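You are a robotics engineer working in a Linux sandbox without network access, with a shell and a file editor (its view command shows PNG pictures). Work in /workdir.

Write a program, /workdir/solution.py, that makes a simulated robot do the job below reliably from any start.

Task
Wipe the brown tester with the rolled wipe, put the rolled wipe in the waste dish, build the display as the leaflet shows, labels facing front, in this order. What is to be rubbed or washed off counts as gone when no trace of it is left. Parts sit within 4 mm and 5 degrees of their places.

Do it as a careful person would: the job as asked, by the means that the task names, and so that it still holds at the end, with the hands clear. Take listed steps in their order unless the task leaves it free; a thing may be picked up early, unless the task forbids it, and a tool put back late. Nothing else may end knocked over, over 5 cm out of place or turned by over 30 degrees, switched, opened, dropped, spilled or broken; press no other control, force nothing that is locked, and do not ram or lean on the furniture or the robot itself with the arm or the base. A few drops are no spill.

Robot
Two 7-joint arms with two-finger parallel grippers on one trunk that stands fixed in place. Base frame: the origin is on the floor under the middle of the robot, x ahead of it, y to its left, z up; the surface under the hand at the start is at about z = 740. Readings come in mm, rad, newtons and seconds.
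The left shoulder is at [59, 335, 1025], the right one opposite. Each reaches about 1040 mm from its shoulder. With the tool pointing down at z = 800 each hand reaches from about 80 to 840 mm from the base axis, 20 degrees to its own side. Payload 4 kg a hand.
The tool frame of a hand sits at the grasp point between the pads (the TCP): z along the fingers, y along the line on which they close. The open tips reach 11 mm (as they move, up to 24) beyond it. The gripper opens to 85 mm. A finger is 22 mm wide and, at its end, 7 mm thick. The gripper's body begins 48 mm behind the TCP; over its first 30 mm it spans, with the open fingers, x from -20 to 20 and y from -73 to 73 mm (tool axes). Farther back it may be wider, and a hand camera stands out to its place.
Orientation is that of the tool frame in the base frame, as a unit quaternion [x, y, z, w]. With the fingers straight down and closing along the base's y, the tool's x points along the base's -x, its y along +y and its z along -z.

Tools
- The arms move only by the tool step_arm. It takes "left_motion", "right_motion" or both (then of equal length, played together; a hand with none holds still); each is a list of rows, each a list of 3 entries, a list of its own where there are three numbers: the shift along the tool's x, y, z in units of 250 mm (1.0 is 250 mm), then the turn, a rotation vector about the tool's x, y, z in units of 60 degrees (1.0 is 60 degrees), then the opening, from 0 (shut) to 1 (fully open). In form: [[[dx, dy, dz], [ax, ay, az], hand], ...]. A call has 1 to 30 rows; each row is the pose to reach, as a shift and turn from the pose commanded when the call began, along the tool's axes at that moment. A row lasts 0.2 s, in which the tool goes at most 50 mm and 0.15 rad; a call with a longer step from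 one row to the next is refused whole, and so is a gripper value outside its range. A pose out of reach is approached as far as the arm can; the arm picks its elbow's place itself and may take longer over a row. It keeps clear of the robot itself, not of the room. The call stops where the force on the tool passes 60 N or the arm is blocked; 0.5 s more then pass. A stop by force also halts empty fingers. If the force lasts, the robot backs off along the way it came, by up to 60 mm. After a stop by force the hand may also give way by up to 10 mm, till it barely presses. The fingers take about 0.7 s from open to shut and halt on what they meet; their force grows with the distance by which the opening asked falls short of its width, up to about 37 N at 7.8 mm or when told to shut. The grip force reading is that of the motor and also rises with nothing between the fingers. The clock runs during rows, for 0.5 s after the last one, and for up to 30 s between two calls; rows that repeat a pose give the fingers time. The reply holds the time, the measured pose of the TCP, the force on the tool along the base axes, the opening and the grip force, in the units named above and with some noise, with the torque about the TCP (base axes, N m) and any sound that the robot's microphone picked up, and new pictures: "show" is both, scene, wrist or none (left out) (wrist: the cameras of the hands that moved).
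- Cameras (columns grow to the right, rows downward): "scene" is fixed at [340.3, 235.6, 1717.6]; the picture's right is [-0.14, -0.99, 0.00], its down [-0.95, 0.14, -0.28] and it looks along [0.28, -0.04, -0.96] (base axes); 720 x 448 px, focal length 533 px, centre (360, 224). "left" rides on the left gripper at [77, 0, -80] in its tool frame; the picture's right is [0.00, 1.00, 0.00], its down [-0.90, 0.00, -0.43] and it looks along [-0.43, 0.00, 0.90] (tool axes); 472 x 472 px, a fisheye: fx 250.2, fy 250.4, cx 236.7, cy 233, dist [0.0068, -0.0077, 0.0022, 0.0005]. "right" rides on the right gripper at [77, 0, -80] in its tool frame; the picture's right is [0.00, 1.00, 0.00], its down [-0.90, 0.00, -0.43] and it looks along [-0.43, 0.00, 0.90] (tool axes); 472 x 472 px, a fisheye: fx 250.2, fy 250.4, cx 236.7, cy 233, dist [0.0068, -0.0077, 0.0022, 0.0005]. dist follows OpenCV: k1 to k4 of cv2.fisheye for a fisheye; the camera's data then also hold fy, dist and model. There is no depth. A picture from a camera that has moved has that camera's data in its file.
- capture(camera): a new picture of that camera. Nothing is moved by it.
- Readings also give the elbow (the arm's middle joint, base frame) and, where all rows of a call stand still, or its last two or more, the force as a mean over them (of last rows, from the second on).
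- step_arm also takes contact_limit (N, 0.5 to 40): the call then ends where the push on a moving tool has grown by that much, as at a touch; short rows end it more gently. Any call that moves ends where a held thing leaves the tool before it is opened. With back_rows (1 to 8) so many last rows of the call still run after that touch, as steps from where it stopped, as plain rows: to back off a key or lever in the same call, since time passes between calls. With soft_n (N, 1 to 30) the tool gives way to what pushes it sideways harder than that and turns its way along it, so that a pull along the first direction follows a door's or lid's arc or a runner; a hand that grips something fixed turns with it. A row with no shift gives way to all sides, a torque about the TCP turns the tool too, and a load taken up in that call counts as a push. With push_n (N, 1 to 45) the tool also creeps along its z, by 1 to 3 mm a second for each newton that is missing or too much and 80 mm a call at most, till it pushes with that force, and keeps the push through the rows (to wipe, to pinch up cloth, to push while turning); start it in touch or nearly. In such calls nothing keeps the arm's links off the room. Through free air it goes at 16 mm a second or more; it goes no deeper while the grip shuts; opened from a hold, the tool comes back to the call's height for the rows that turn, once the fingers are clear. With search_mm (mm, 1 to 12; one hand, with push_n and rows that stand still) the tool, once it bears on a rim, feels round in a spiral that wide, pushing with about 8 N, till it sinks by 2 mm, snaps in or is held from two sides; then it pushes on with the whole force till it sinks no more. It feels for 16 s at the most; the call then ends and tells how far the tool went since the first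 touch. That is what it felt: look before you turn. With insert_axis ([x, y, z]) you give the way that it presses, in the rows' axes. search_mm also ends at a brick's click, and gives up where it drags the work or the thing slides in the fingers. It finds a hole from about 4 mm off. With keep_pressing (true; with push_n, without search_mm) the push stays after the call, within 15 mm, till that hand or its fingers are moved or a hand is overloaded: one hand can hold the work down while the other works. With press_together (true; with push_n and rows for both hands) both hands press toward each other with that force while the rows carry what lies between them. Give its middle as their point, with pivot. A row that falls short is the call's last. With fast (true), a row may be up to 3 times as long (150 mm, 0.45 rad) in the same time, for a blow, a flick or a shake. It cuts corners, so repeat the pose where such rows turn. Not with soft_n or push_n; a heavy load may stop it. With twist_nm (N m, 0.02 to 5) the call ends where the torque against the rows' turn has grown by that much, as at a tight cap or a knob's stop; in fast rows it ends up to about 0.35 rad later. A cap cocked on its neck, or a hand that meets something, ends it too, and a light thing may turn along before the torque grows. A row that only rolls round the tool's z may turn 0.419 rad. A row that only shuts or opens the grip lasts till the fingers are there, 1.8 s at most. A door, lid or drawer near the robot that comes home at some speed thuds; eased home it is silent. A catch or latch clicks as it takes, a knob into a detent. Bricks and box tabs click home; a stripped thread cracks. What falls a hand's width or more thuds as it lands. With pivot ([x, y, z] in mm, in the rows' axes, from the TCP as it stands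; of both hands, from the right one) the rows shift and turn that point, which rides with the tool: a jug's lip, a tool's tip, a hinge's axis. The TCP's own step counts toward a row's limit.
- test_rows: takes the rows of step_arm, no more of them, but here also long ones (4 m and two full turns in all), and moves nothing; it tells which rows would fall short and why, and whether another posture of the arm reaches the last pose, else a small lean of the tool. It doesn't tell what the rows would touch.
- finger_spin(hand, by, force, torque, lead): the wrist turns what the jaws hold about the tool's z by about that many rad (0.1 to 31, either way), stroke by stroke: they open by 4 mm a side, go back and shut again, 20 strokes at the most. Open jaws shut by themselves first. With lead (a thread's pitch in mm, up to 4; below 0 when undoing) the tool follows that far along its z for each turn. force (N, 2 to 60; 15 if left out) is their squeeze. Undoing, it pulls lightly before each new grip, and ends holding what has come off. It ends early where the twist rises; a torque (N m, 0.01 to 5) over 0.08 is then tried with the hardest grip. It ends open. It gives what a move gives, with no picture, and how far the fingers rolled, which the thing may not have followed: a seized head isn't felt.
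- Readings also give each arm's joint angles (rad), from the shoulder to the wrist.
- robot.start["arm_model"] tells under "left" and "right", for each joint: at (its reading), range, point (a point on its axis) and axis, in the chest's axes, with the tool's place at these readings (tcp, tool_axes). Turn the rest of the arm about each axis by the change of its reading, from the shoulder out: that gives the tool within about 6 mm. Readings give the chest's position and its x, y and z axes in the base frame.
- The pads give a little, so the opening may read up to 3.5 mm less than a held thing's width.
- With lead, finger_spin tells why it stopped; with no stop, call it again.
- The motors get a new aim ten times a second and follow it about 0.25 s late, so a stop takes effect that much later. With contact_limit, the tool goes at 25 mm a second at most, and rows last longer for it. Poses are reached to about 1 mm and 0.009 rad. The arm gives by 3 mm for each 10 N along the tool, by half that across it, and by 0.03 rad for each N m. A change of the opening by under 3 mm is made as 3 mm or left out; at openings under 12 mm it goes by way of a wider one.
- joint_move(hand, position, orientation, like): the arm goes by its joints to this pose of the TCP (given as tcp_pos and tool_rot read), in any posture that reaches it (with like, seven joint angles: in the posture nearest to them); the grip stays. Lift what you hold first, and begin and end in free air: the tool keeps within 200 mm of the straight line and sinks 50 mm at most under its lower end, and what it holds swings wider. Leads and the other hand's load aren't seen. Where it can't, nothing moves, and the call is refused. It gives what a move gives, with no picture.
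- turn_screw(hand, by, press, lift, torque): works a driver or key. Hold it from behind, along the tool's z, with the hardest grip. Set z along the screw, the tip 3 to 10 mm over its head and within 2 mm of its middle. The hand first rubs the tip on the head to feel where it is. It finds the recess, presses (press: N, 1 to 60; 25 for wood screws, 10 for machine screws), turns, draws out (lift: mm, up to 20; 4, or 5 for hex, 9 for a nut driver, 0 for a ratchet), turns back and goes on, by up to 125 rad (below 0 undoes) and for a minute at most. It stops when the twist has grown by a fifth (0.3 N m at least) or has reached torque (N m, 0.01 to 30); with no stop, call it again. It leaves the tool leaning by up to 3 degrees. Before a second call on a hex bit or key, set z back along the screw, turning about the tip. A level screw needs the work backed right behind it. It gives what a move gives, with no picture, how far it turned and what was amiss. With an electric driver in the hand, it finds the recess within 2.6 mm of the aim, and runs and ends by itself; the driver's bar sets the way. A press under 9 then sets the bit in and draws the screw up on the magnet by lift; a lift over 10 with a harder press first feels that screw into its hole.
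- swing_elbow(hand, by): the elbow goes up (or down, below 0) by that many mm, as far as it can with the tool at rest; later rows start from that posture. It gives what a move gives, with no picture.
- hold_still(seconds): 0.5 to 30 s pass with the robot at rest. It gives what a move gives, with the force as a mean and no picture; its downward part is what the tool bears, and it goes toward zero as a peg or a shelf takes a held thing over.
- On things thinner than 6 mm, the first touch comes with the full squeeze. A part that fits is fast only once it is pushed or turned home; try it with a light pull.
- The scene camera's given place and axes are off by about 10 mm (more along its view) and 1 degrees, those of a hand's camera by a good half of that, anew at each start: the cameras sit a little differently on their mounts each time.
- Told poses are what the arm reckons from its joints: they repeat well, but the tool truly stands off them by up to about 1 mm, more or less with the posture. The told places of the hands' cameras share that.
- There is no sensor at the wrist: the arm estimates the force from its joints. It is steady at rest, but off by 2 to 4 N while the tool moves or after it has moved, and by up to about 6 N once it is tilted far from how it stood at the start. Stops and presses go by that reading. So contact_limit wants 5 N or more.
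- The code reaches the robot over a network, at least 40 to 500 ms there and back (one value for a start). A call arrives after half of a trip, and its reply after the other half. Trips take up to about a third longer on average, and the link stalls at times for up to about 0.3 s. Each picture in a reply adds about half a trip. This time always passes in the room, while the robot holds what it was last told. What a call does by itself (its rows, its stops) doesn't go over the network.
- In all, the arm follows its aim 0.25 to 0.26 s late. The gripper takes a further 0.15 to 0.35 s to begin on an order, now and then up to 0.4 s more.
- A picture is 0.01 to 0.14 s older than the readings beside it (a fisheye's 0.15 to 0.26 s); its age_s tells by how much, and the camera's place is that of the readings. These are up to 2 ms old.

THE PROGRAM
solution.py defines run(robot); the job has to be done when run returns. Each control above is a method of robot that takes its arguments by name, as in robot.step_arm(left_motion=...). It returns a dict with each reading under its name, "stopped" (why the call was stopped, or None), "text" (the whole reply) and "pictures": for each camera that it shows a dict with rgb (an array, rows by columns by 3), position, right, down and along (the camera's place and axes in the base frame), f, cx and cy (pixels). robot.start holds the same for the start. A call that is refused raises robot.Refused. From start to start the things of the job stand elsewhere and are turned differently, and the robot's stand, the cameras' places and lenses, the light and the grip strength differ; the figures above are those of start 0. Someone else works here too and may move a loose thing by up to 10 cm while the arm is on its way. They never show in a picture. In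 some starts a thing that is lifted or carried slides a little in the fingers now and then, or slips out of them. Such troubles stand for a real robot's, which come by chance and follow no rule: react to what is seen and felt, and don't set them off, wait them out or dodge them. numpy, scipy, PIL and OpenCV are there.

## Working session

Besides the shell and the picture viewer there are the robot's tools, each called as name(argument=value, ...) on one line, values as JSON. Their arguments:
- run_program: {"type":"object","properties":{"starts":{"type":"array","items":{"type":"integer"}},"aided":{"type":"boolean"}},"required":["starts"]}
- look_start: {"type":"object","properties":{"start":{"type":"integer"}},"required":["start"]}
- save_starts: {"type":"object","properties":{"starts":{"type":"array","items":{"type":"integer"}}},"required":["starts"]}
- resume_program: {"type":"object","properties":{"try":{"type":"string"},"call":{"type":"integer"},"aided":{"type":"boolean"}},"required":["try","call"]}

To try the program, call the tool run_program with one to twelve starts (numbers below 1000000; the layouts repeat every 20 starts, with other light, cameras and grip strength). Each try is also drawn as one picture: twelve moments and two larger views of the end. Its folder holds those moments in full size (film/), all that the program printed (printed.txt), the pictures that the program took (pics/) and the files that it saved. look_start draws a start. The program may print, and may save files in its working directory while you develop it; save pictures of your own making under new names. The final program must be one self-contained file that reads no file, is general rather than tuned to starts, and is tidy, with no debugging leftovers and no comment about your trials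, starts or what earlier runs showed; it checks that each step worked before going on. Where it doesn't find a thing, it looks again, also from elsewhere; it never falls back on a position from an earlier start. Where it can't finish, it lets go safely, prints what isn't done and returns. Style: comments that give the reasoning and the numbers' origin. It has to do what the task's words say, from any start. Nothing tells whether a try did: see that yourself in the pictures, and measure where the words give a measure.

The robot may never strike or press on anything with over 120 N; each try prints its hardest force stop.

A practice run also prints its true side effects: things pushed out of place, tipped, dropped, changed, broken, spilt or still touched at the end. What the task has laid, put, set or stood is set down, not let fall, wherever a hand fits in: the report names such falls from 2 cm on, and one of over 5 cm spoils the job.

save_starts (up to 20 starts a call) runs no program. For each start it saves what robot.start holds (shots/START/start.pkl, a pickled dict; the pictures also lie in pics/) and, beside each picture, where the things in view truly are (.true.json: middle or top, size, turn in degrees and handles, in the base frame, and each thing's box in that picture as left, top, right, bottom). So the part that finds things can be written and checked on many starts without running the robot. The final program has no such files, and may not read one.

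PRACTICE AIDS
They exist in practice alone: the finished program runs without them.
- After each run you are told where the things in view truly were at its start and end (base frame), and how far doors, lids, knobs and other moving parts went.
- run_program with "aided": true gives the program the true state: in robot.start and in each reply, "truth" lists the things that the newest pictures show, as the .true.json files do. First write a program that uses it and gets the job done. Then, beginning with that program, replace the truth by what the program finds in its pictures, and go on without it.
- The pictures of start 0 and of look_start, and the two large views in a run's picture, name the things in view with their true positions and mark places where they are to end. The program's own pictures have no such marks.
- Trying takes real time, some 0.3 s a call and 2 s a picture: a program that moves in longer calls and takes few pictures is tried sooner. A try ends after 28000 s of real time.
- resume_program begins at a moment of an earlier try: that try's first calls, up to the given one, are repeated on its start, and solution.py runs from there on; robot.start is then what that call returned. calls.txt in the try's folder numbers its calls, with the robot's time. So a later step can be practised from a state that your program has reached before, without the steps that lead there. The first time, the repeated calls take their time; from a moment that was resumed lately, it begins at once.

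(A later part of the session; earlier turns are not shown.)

View /workdir/v/a.png

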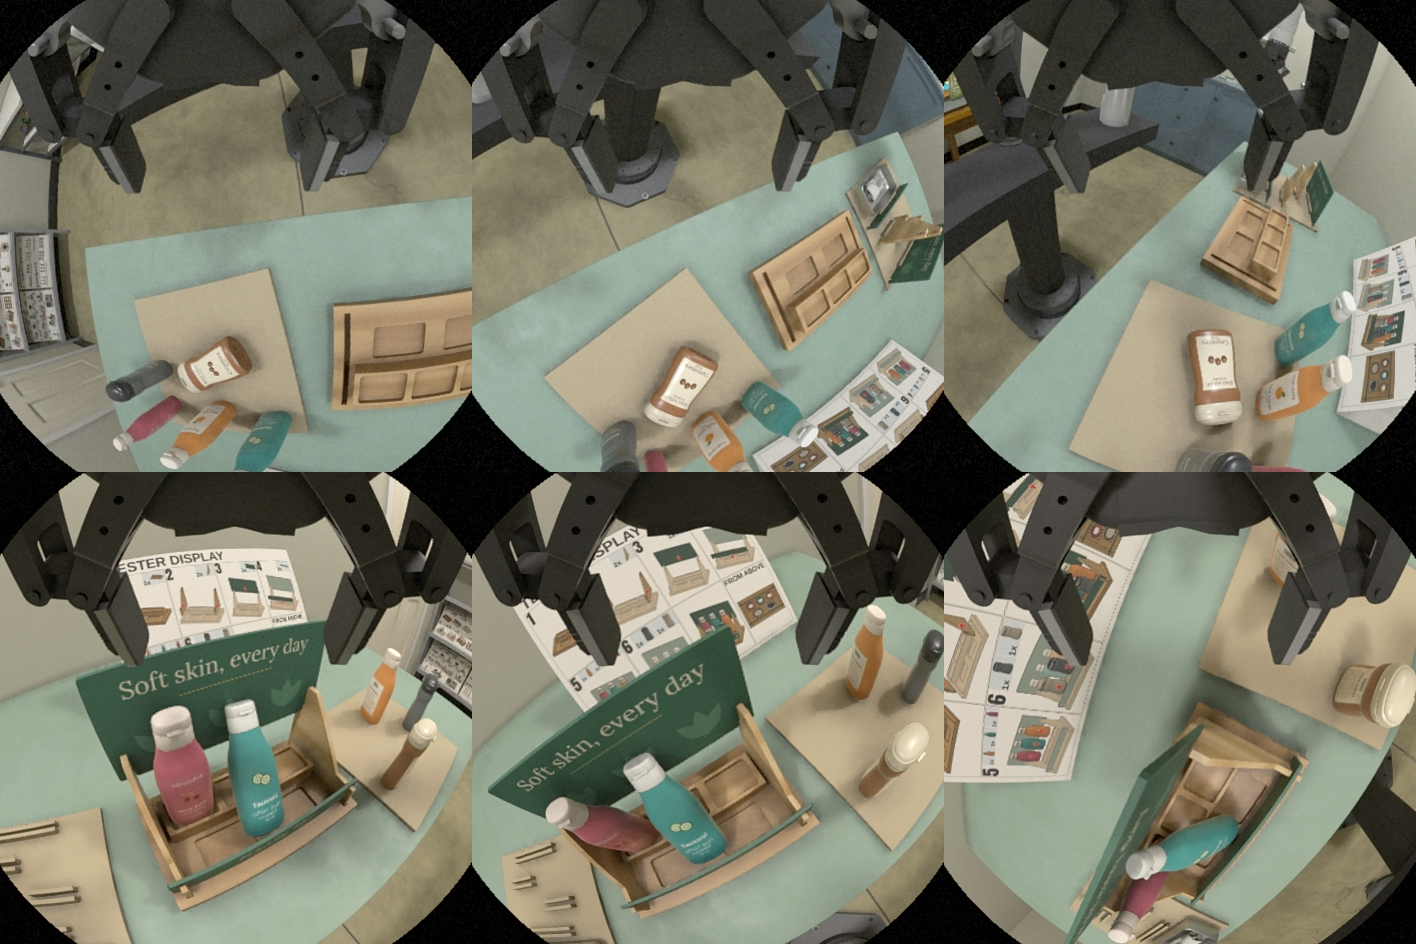

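```bash
cd /workdir && wc -l src/* && cat mk.sh && cat src/a_geometry.py src/b_shapes.py src/c_vision.py
```

```text
  133 src/a_geometry.py
  181 src/b_shapes.py
  194 src/c_vision.py
  335 src/d_motion.py
  276 src/e_finder.py
  268 src/f_job.py
  205 src/g_wipe.py
   18 src/h_run.py
    8 src/y_fake.txt
    3 src/y_noasm.txt
   76 src/z_debug.py
 1697 total
#!/bin/bash
# mk.sh [final] : joins src into solution.py
cd /workdir; if [ "$1" = final ]; then cat src/[a-h]_*.py > solution.py; else cat src/[a-h]_*.py src/z_debug.py $@ > solution.py; fi; python3 -m py_compile solution.py && wc -l solution.py
import contextlib
import itertools

import cv2
import numpy as np
from scipy import ndimage
from scipy.optimize import least_squares
from scipy.spatial.transform import Rotation

# ---------------------------------------------------------------------------
# Geometry. Lengths are in mm, angles in degrees unless named otherwise.
# ---------------------------------------------------------------------------

X, Y, Z = np.eye(3)
FLAT = X + Y  # multiplying by this drops a vector's height


def unit(v):
    return v / (np.linalg.norm(v, axis=-1, keepdims=True) + 1e-12)


def turn(axis, degrees):
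    return spin(np.radians(degrees) * np.asarray(axis, float))


def spin(rotation_vector):
    return Rotation.from_rotvec(rotation_vector).as_matrix()


def rotation_vector(matrix):
    return Rotation.from_matrix(matrix).as_rotvec()


def azimuth(v):
    return np.degrees(np.arctan2(v[..., 1], v[..., 0]))


def wrap(degrees, period=360):
    return (degrees + period / 2) % period - period / 2


class Pose:
    """A rigid frame: origin p, and axes as the columns of R."""

    def __init__(self, p=(0, 0, 0), R=np.eye(3)):
        self.p, self.R = np.array(p, float), R

    def __mul__(self, other):
        return Pose(self.at(other.p), self.R @ other.R)

    def __add__(self, shift):
        return Pose(self.p + shift, self.R)

    def inverse(self):
        return Pose(-self.p @ self.R, self.R.T)

    def at(self, points):
        return np.asarray(points, float) @ self.R.T + self.p

    def local(self, points):
        return (np.asarray(points, float) - self.p) @ self.R

    def nudged(self, d):
        """Shifted by d[:3] and turned by d[3:] (rad), both in its own axes."""
        return self * Pose(d[:3], spin(d[3:]))

    def offset(self, other):
        """The nudge that leads from this pose to the other."""
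        return np.r_[self.local(other.p), rotation_vector(self.R.T @ other.R)]

    def turned(self, R, about=None):
        about = self.p if about is None else about
        return Pose(about + R @ (self.p - about), R @ self.R)

    def toward(self, other, share):
        return self.nudged(self.offset(other) * share)

    @property
    def yaw(self):
        return azimuth(self.R[:, 0])

    @property
    def tilt(self):
        return np.degrees(np.arccos(np.clip(self.R[2, 2], -1, 1)))


def standing(x, y, z, yaw):
    return Pose((x, y, z), turn(Z, yaw))


def box(x, y, z):
    """A box from three ranges; a single number r stands for -r to r."""
    return np.array([(-r, r) if np.isscalar(r) else r for r in (x, y, z)], float).T


def in_sight(eye, points, solids):
    """Which points no solid hides from the eye. A solid is a pose with its boxes."""
    free = np.ones(len(points), bool)
    for pose, boxes in solids:
        origin = pose.local(eye)
        ray = pose.local(points) - origin + 1e-9
        for low, high in boxes:
            a, b = (low - origin) / ray, (high - origin) / ray
            enter, leave = np.minimum(a, b).max(-1), np.maximum(a, b).min(-1)
            free &= (enter > leave) | (enter < 0) | (enter > 1)
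    return free


def blocks(solids):
    """The solids' boxes as arrays of middles, of axes (as rows) and of half sizes."""
    found = [(pose.at((low + high) / 2), pose.R.T, (high - low) / 2) for pose, boxes in solids for low, high in boxes]
    return map(np.array, zip(*found))


def clearance(poses, body, solids, enough=40):
    """For each pose, how near the body (solids that ride on the pose) comes to the other solids.

    Two boxes are at least as far apart as their shadows on any line. The lines
    tried are those of the separating axis theorem, so no thin plate is missed.
    """
    (middles, axes, halves), (centres, other_axes, other_halves) = blocks(body), blocks(solids)
    turns = np.array([pose.R.T for pose in poses])
    middles, axes = np.array([pose.p for pose in poses])[:, None] + middles @ turns, axes @ turns[:, None]
    arms, other_arms = axes * halves[..., None], other_axes * other_halves[..., None]
    extent = np.abs(arms).sum(-2)[:, :, None] + np.abs(other_arms).sum(-2)
    n, a, b = (np.abs(middles[:, :, None] - centres) < extent + enough).all(-1).nonzero()
    u, v = axes[n, a], other_axes[b]
    lines = np.concatenate([u, v, unit(np.cross(u[:, :, None], v[:, None])).reshape(-1, 9, 3)], 1)
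    vectors = np.concatenate([(middles[n, a] - centres[b])[:, None], arms[n, a], other_arms[b]], 1)
    shadows = np.abs(lines @ vectors.transpose(0, 2, 1))
    gaps = np.full(len(poses), float(enough))
    np.minimum.at(gaps, n, (shadows[..., 0] - shadows[..., 1:].sum(-1)).max(1))
    return gaps


# ---------------------------------------------------------------------------
# The shapes of the things, measured in calibrated pictures. Each has its
# origin under its middle, z up, its width along x and its front toward -y.
# ---------------------------------------------------------------------------

def along_loop(corners, spacing):
    """Points, tangents and outward normals along an anticlockwise polygon."""
    parts = []
    for a, b in zip(corners, np.roll(corners, -1, 0)):
        count = int(np.linalg.norm(b - a) / spacing + 0.4)
        tangent = unit(b - a)
        parts += [(a + (b - a) * (k + 0.5) / count, tangent, tangent[::-1] * (1, -1)) for k in range(count)]
    return np.array(parts).transpose(1, 0, 2)


def rim(x, y, z, width, depth, corner=0, hole=False, spacing=5):
    """The straight sides of a level rectangle, less its rounded corners."""
    half = np.array([width, depth]) / 2
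    points, tangents, outward = along_loop(half * [(-1, -1), (1, -1), (1, 1), (-1, 1)], spacing)
    straight = np.abs(points * tangents).sum(1) < np.abs(tangents) @ half - corner
    flat = np.stack([points + (x, y), tangents, -outward if hole else outward])[:, straight]
    edges = np.pad(flat, ((0, 0), (0, 0), (0, 1)))
    edges[0, :, 2] = z
    return edges


class Rims:
    """A thing that is known by the rims of its level faces."""

    def __init__(self, rims, boxes, shade, hiders=()):
        self.edges, self.boxes, self.shade, self.hiders = np.concatenate(rims, 1), boxes, shade, hiders

    def outline(self, eye):
        return self.edges

    def level_edges(self):
        return self.edges[0, ::2], self.edges[2, ::2]


class Plate:
    """A flat part, from its outline (x, z) and its thickness.

    A dark part (one with a `shade`) shows best by its silhouette. Bare wood has the
    colour of what lies behind it, and shows by the creases between its faces too.
    """

    def __init__(self, corners, thickness, boxes, shade):
        self.thickness, self.boxes, self.shade, self.hiders = thickness, boxes, shade, ()
        self.edges = np.insert(along_loop(np.array(corners, float), 4), 1, 0, axis=2)

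    def outline(self, eye):
        points, tangents, outward = self.edges
        parts = []
        for face in (Y, -Y):
            edge = points + face * self.thickness / 2
            wide, narrow = (eye - edge) @ face > 0, ((eye - edge) * outward).sum(1) > 0
            shows = wide | narrow if self.shade is None else wide != narrow
            parts.append(np.stack([edge, tangents, outward + face])[:, shows])
        return np.concatenate(parts, 1)

    def level_edges(self):
        top = self.edges[0, self.edges[2, :, 2] > 0.99]
        top = top[(top[:, 2, None] == top[:, 2]).sum(1) > 2][::2]  # not the floors of notches
        sides = np.repeat([Y, -Y], len(top), 0)
        return np.tile(top, (2, 1)) + sides * self.thickness / 2, sides


class Oval:
    """A bottle: rows of height, half width and half depth of its oval sections."""

    def __init__(self, rows, squareness, boxes, shade=None):
        self.rows, self.power, self.boxes, self.shade, self.hiders = np.array(rows, float), squareness, boxes, shade, ()
        self.height = self.rows[-1, 0]
        levels = np.unique(np.r_[self.rows[:, 0], np.arange(2, self.height, 3)])
        self.skin = self.surface(levels[:, None], np.arange(0, 360, 7.5))
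        around = np.roll(self.skin, -1, 1) - np.roll(self.skin, 1, 1)
        self.normals = unit(np.cross(around, np.gradient(self.skin, axis=0)))
        self.normals[0], self.normals[-1] = -Z, Z

    def halves(self, z):
        return [np.interp(z, self.rows[:, 0], self.rows[:, k]) for k in (1, 2)]

    def surface(self, z, degrees):
        (a, b), c, s = self.halves(z), np.cos(np.radians(degrees)), np.sin(np.radians(degrees))
        radius = (np.abs(c) ** self.power + np.abs(s) ** self.power) ** (-1 / self.power)
        return np.stack(np.broadcast_arrays(a * radius * c, b * radius * s, z), -1)

    def outline(self, eye):
        """The outline runs where the skin turns away from the eye."""
        facing = (unit(eye - self.skin) * self.normals).sum(-1)
        grid = np.concatenate([self.skin, self.normals, facing[..., None]], -1)
        pairs = np.concatenate([np.stack([grid, np.roll(grid, 1, 1)]).reshape(2, -1, 7),
                                np.stack([grid[:-1], grid[1:]]).reshape(2, -1, 7)], 1)
        a, b = pairs[:, pairs[0, :, 6] * pairs[1, :, 6] < 0]
        crossing = a + (b - a) * (a[:, 6] / (a[:, 6] - b[:, 6]))[:, None]
        points, normals = crossing[:, :3], crossing[:, 3:6]
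        ahead = points[:, None] + unit(eye - points)[:, None] * np.arange(4, 130, 5)[:, None]
        width, depth = self.halves(ahead[..., 2])
        inside = np.abs(ahead[..., 0] / width) ** self.power + np.abs(ahead[..., 1] / depth) ** self.power < 0.9
        clear = ~(inside & (ahead[..., 2] > 0) & (ahead[..., 2] < self.height)).any(1)
        return np.stack([points, unit(np.cross(normals, eye - points)), normals])[:, clear]

    def level_edges(self):
        ring = self.surface(self.height - 4, np.arange(0, 360, 10))
        return ring, np.cross(np.roll(ring, -1, 0) - np.roll(ring, 1, 0), Z)


class Lying:
    """A bottle on its wide side, as the search needs it. `inner` is the bottle's pose in it."""

    def __init__(self, bottle):
        self.bottle, self.shade = bottle, None
        self.inner = Pose((0, bottle.height / 2, bottle.rows[:, 2].max()), turn(X, 90))

    def level_edges(self):
        points, _, normals = self.bottle.outline(self.inner.local(5000 * Z))[:, ::2]
        return self.inner.at(points * (1, 0, 1)).round(3), normals @ self.inner.R.T


def hand_boxes(opening):
    """The hand's bulk in tool axes; the fingers swing forward as they shut."""
    g = opening / 2
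    tip = 24 - 13 * (g / 42.5) ** 2.5
    finger = [((g, g + 9), 11, (tip - 12, tip)), ((g, g + 15), 11, (tip - 38, tip - 12)),
              ((g, g + 18), 14, (tip - 45, tip - 33)), ((min(g, 8 + g / 2), g + 32), 20, (-48, tip - 42))]
    return ([box(x, sorted((s * y[0], s * y[1])), z) for y, x, z in finger for s in (1, -1)]
            + [box(20, 64 + g / 4, (-100, -48)), box(40, 42, (-150, -98))])


# Behind the palm: the wrist, the hand camera, the plug opposite to it, and the arm's own camera.
WRIST_BOXES = [box(46, 46, (-350, -150)), box((40, 101), 20, (-130, -79)), box((-58, -28), 20, (-123, -83)),
               box((40, 86), 45, (-182, -132))]

TABLE, TRAY = 740, 748  # the tray and the parts' board are 8 mm thick
DECK, STEP = 21, 46  # heights of the base's deck and of its back row's step
SLOT_X = 108
POCKETS = {"pink": (-64, 24), "teal": (0, 24), "orange": (64, 24), "brown": (-45, -24), "grey": (45, -24)}
RED, GREEN, BLUE = np.eye(3)

# The base's lit wood is redder than the table and than its own shaded hollows.
BASE = Rims([rim(0, 0, DECK, 248, 144, 5), rim(0, 24, STEP, 196.2, 46, 5)]
            + [rim(s * SLOT_X, 0, DECK, 7.1, 126, 1, True, 4) for s in (1, -1)]
            + [rim(x, y, *((STEP, 55.6, 38.5) if y > 0 else (DECK, 64.2, 40.3)), 6, True) for x, y in POCKETS.values()],
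            [box(124, 72, (0, DECK)), box(98, (1, 47), (0, STEP))], RED,
            hiders=[box(97.5, (1.5, 46.5), (0, STEP - 0.5))])

TALL = Oval([(0, 22, 14.2), (4, 24.1, 15.8), (20, 24.9, 16.3), (75, 25, 16), (88, 23.5, 15.8), (100, 20.3, 13.6),
             (110, 16.9, 11.7), (118, 15.4, 9.8), (134, 14.4, 9.6), (141, 14.1, 9.8), (144, 12.5, 8.5)], 2.75,
            [box(25, 16.5, (0, 100)), box(20, 13.5, (100, 116)), box(15, 11, (116, 144))])
SHORT = Oval([(0, 26.6, 15.6), (4, 28.5, 16.6), (20, 28.8, 16.9), (35, 27.7, 16.4), (50, 26.4, 15.3), (63, 25, 15.1),
              (75, 26.2, 15.5), (85, 27, 16.3), (100, 27.4, 15.4), (108, 25.9, 15.1), (113, 21.4, 13), (116, 11.6, 6.7)],
             2.65, [box(29, 17, (0, 116))])
CHEEK = Plate([(-62, 0), (62, 0), (62, 125), (54.5, 125), (54.5, 99), (49.5, 99), (49.5, 125), (35, 125),
               (-30, 45), (-49.5, 45), (-49.5, 25), (-54.5, 25), (-54.5, 45), (-62, 45)], 6,
              [box((-62, -30), 3, (0, 45)), box((-30, 2), 3, (0, 85)), box((2, 62), 3, (0, 125))], None)
HEADER = Plate([(-122, 0), (122, 0), (122, 115), (-122, 115)], 4, [box(122, 2, (0, 115))], -RED)
RAIL = Plate([(-122, 0), (122, 0), (122, 32), (-122, 32)], 4, [box(122, 2, (0, 32))], -RED)
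DISH = Rims([rim(0, 0, 26.5, 159, 68.5, 12)], [box(80, 35, (0, 28))], None)
WIPE = Rims([rim(0, 0, 10, 105, 25, 0, spacing=3)], [box(53, 14, (-35, 20))], BLUE)  # lifted, its ends hang down


class Seat:
    """Where a thing is to stand, how deep the way in is, and where it hovers while its hold is measured."""

    def __init__(self, pose, entry=0, hover=(0, 0, 18)):
        self.pose, self.entry, self.hover = pose, entry, hover

    def on(self, frame):
        return Seat(frame * self.pose, self.entry, self.hover)


# The leaflet's steps, in the base's axes. Parts hover clear of what is built before them:
# the cheeks over the step, the back row before its neighbours, the front row over the rail.
SEATS = {"first cheek": Seat(standing(SLOT_X, 0, 9.3, 90), 12, (0, 0, 40)),
         "second cheek": Seat(standing(-SLOT_X, 0, 9.3, 90), 12, (0, 0, 40)),
         "header": Seat(standing(0, 52, 98.5, 0), 36, (0, 0, 46)),
         "rail": Seat(standing(0, -52, 26, 0), 28, (0, 0, 40)),
         **{name: Seat(standing(x, y, STEP - 7, 0), 7, (0, -45, 24)) for name, (x, y) in POCKETS.items() if y > 0},
         **{name: Seat(standing(x, y, DECK - 7, 0), 7, (0, 0, 48)) for name, (x, y) in POCKETS.items() if y < 0}}


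# ---------------------------------------------------------------------------
# Vision: known shapes are fitted to the edges in the hand cameras' pictures.
# ---------------------------------------------------------------------------

class View:
    """One picture of a hand camera. `mounts` holds each camera's correction."""

    def __init__(self, hand, picture, solids, mounts):
        self.hand, self.lens, self.solids, self.mounts = hand, picture, solids, mounts
        self.image = cv2.GaussianBlur(picture["rgb"].astype(np.float32), (0, 0), 0.7)
        axes = np.array([picture[k] for k in ("right", "down", "along")], float).T
        self.told = Pose(picture["position"], Rotation.from_matrix(axes).as_matrix())

    @property
    def camera(self):
        return self.told * self.mounts[self.hand]

    def project(self, points):
        """OpenCV's fisheye model."""
        c, lens = self.camera.local(points), self.lens
        radius = np.hypot(c[..., 0], c[..., 1]) + 1e-9
        angle = np.arctan2(radius, c[..., 2])
        bent = angle * np.polyval([*lens["dist"][::-1], 1], np.minimum(angle, 1.3) ** 2)
        return c[..., :2] * (bent / radius)[..., None] * (lens["f"], lens["fy"]) + (lens["cx"], lens["cy"])

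    def colours(self, pixels):
        flat = pixels.reshape(len(pixels), -1, 2).astype(np.float32)
        seen = cv2.remap(self.image, flat, None, cv2.INTER_LINEAR, borderMode=cv2.BORDER_REPLICATE)
        return seen.reshape(*pixels.shape[:-1], 3)

    def sees(self, points, solids=()):
        """Which points lie in the lit disc (radius 255 px) with nothing in between."""
        pixels = self.project(points) - 236
        free = (np.abs(pixels).max(-1) < 230) & (np.linalg.norm(pixels, axis=-1) < 245)
        free[free] = in_sight(self.camera.p, points[free], [*self.solids, *solids])
        return free


def contrast(before, after, shade):
    """Edge strength: the change of colour, relative to the brightness there.

    Where the shape's colour tells which way the change must go (`shade`, from
    outside to inside), edges that go the other way don't count.
    """
    step = before - after
    size = np.linalg.norm(step, axis=-1) / 1.7 if shade is None else np.maximum(step @ shade, 0)
    return size, size / ((before + after).mean(-1) / 2 + 20)


def edge_offsets(view, pixels, normals, shade, window):
    """Distance in px to the likeliest edge along each normal, and its credit (0 to 1)."""
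    steps = np.arange(-2 * window - 2, 2 * window + 2.1, 0.5)
    along = normals[:, ::-1] * (1, -1)
    grid = (pixels[:, None, None] + steps[:, None, None] * normals[:, None, None]
            + np.array([-1.5, 0, 1.5])[:, None] * along[:, None, None])
    line = view.colours(grid).mean(2)
    size, strength = contrast(line[:, :-2], line[:, 2:], shade)
    left, middle, right = size[:, :-2], size[:, 1:-1], size[:, 2:]
    place = steps[2:-2] + 0.25 * (right - left) / np.maximum(2 * middle - left - right, 1e-3)
    # Grain gives strengths of about 0.015, faint real edges about 0.05.
    credit = strength[:, 1:-1] ** 2 / (strength[:, 1:-1] ** 2 + 0.05 ** 2)
    credit *= (middle >= left) & (middle > right)
    best = (credit * np.exp(-0.5 * np.minimum(place / window, 9) ** 2)).argmax(1)
    rows = np.arange(len(best))
    return place[rows, best], credit[rows, best]


def measure(shape, pose, view, solids, window):
    """For each visible outline point: its edge's offset, credit and slope by the pose."""
    points, tangents, outward = shape.outline(pose.local(view.camera.p))
    seen = view.sees(pose.at(points), [*solids, (pose, shape.hiders)])
    if isinstance(shape, Plate) and abs(pose.p[2] - TRAY) < 1.4:
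        seen &= points[:, 2] > 1  # its holder on the parts' board hides the lower edge
    if not seen.any():
        return np.zeros(0), np.zeros(0), np.zeros((0, 6))
    points, tangents, outward = points[seen], tangents[seen], outward[seen]
    pixels = view.project(pose.at(points))
    slopes = (view.project(pose.at(points[:, None] + 0.1 * np.eye(3))) - pixels[:, None]) / 0.1
    normals = unit(np.einsum("ni,nij->nj", tangents, slopes))[:, ::-1] * (1, -1)
    pull = np.einsum("nij,nj->ni", slopes, normals)
    sign = np.where((pull * outward).sum(1) < 0, -1, 1)[:, None]
    offsets, credit = edge_offsets(view, pixels, normals * sign, shape.shade, window)
    return offsets, credit, np.hstack([pull, np.cross(points, pull)]) * sign


class Fit:
    """A shape's pose, refined on the pictures' edges within a given spread.

    `spread` is how far each of the six coordinates may differ from the guess
    (mm, then degrees; about the shape's own axes). `support` is the share of
    the visible outline that lies on an edge, `count` the number of its points.
    """

    def __init__(self, shape, guess, views, spread, solids=(), windows=(4, 3, 2, 1.5, 1, 1)):
        prior = np.diag(np.r_[spread[:3], np.radians(spread[3:])] ** -2.0)
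        self.pose = guess
        for window in windows:
            found = [measure(shape, self.pose, view, solids, window) for view in views]
            offsets, credit, slopes = (np.concatenate(part) for part in zip(*found))
            step = np.zeros(6)
            for _ in range(4):
                misses = offsets - slopes @ step
                weights = credit / (1 + (2 * misses / window) ** 2) / window ** 2
                self.information = slopes.T @ (slopes * weights[:, None])
                step = np.linalg.solve(self.information + prior,
                                       slopes.T @ (weights * offsets) - prior @ guess.offset(self.pose))
            self.pose = self.pose.nudged(step)
        self.count = len(offsets)
        self.support = (credit * np.exp(-0.5 * misses ** 2)).sum() / max(self.count, 1)


def search(shape, views, centre, reach, yaws, keep, solids=(), cell=2.0):
    """The `keep` best upright poses within `reach` (x, y) of centre, with their scores.

    The pictures are laid onto the planes of the shape's level edges. There an
    edge looks the same from everywhere, so the evidence of all pictures can be
    added up and the shape's edges slid over it.
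    """
    points, outward = shape.level_edges()
    rim = int(np.linalg.norm(points[:, :2], axis=1).max() / cell) + 2
    nx, ny = (int(r / cell) for r in reach)
    xs, ys = (c + cell * np.arange(-n - rim, n + rim + 1) for c, n in zip(centre, (nx, ny)))
    bins = 24
    evidence = {}
    for height in np.unique(points[:, 2]):
        plane = np.stack(np.broadcast_arrays(xs[:, None], ys, centre[2] + height), -1)
        total, looks = np.zeros((bins, len(xs), len(ys)), np.float32), 1.0
        for view in views:
            seen = view.sees(plane[::4, ::4], solids).repeat(4, 0).repeat(4, 1)[:len(xs), :len(ys)]
            if seen.any():
                laid = cv2.GaussianBlur(view.colours(view.project(plane)), (0, 0), 0.6)
                gx, gy = (np.gradient(laid, axis=k) / (laid.mean(-1, keepdims=True) + 20) for k in (0, 1))
                mix = np.eye(3) / 1.7 if shape.shade is None else -np.array([shape.shade]).T
                gx, gy = (gx @ mix).astype(np.float32), (gy @ mix).astype(np.float32)
                energy = (gx ** 2 + gy ** 2).sum(-1) + 1e-9
                credit = seen * energy / (energy + 0.05 ** 2)
                for k, a in enumerate(np.arange(bins) * 2 * np.pi / bins):
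                    part = gx * np.float32(np.cos(a)) + gy * np.float32(np.sin(a))
                    part = part if shape.shade is None else np.maximum(part, 0)
                    total[k] += credit * (((part ** 2).sum(-1) / energy) ** 4 - 0.15)
                looks = looks + seen
        evidence[height] = total / np.float32(looks)
    scores = np.zeros((len(yaws), 2 * nx + 1, 2 * ny + 1), np.float32)
    for score, yaw in zip(scores, yaws):
        cells = np.round(points @ turn(Z, yaw).T / cell).astype(int) + rim
        facing = np.round((azimuth(outward) + yaw) * bins / 360).astype(int) % bins
        for (i, j, _), k, height in zip(cells, facing, points[:, 2]):
            score += evidence[height][k, i:i + 2 * nx + 1, j:j + 2 * ny + 1]
    best = scores.max(0) / len(points)
    peaks = np.argwhere(best == ndimage.maximum_filter(best, int(20 / cell) | 1))
    peaks = sorted(map(tuple, peaks), key=lambda ij: -best[ij])[:keep]
    return [(standing(xs[i + rim], ys[j + rim], centre[2], yaws[scores[:, i, j].argmax()]), best[i, j])
            for i, j in peaks]


def calibrate(views, guess):
    """How one camera sits on its hand, and where that arm sees the base.

    Each picture of the base tells where the camera was relative to it. With
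    the hand turned several ways, only one mount makes all of them agree.
    """
    sightings = []
    for view in views:
        start = search(BASE, [view], guess.p, (26, 26), guess.yaw + np.arange(-4, 5), 1)[0][0]
        fit = Fit(BASE, start, [view], (10, 10, 10, 2, 2, 2))
        if fit.count > 350 and fit.support > 0.6:
            # The arm's own reckoning is off by some tenths of a mm with each posture.
            noise = np.linalg.inv(fit.information) + np.diag([0.2, 0.2, 0.2, 0.0005, 0.0005, 0.0005]) ** 2
            sightings.append((view.told, view.camera.inverse() * fit.pose, np.linalg.inv(np.linalg.cholesky(noise))))

    def unpack(d):
        return Pose().nudged(d[:6]), guess.nudged(np.r_[d[6:8], 0, 0, 0, d[8]])

    def misses(d):
        mount, base = unpack(d)
        errors = [weight @ base.offset(told * mount * seen) for told, seen, weight in sightings]
        return np.concatenate([*errors, d[:6] / [8, 8, 8, 0.02, 0.02, 0.02], d[6:] / 100])

    solved = least_squares(misses, np.zeros(9), loss="soft_l1", f_scale=2, x_scale="jac")
    return *unpack(solved.x), len(sightings)


def skin_colour(shape, pose, view, heights, angles, solids):
    """The mean colour of a patch of a bottle, and how well the picture shows it (0 to 1)."""
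    z, a = np.array(heights, float)[:, None], np.array(angles, float)
    points = shape.surface(z, a)
    normals = unit(np.cross(shape.surface(z, a + 1) - points, points - shape.surface(z - 1, a)))
    eye = pose.local(view.camera.p) - points
    facing = (unit(eye) * normals).sum(-1) * view.sees(pose.at(points), solids)
    sharpness = np.clip(facing * 250 / np.linalg.norm(eye, axis=-1), 0, 1) * (facing > 0.2)
    weights = sharpness[..., None] + 1e-9
    return (view.colours(view.project(pose.at(points))) * weights).sum((0, 1)) / weights.sum(), sharpness.mean()
```

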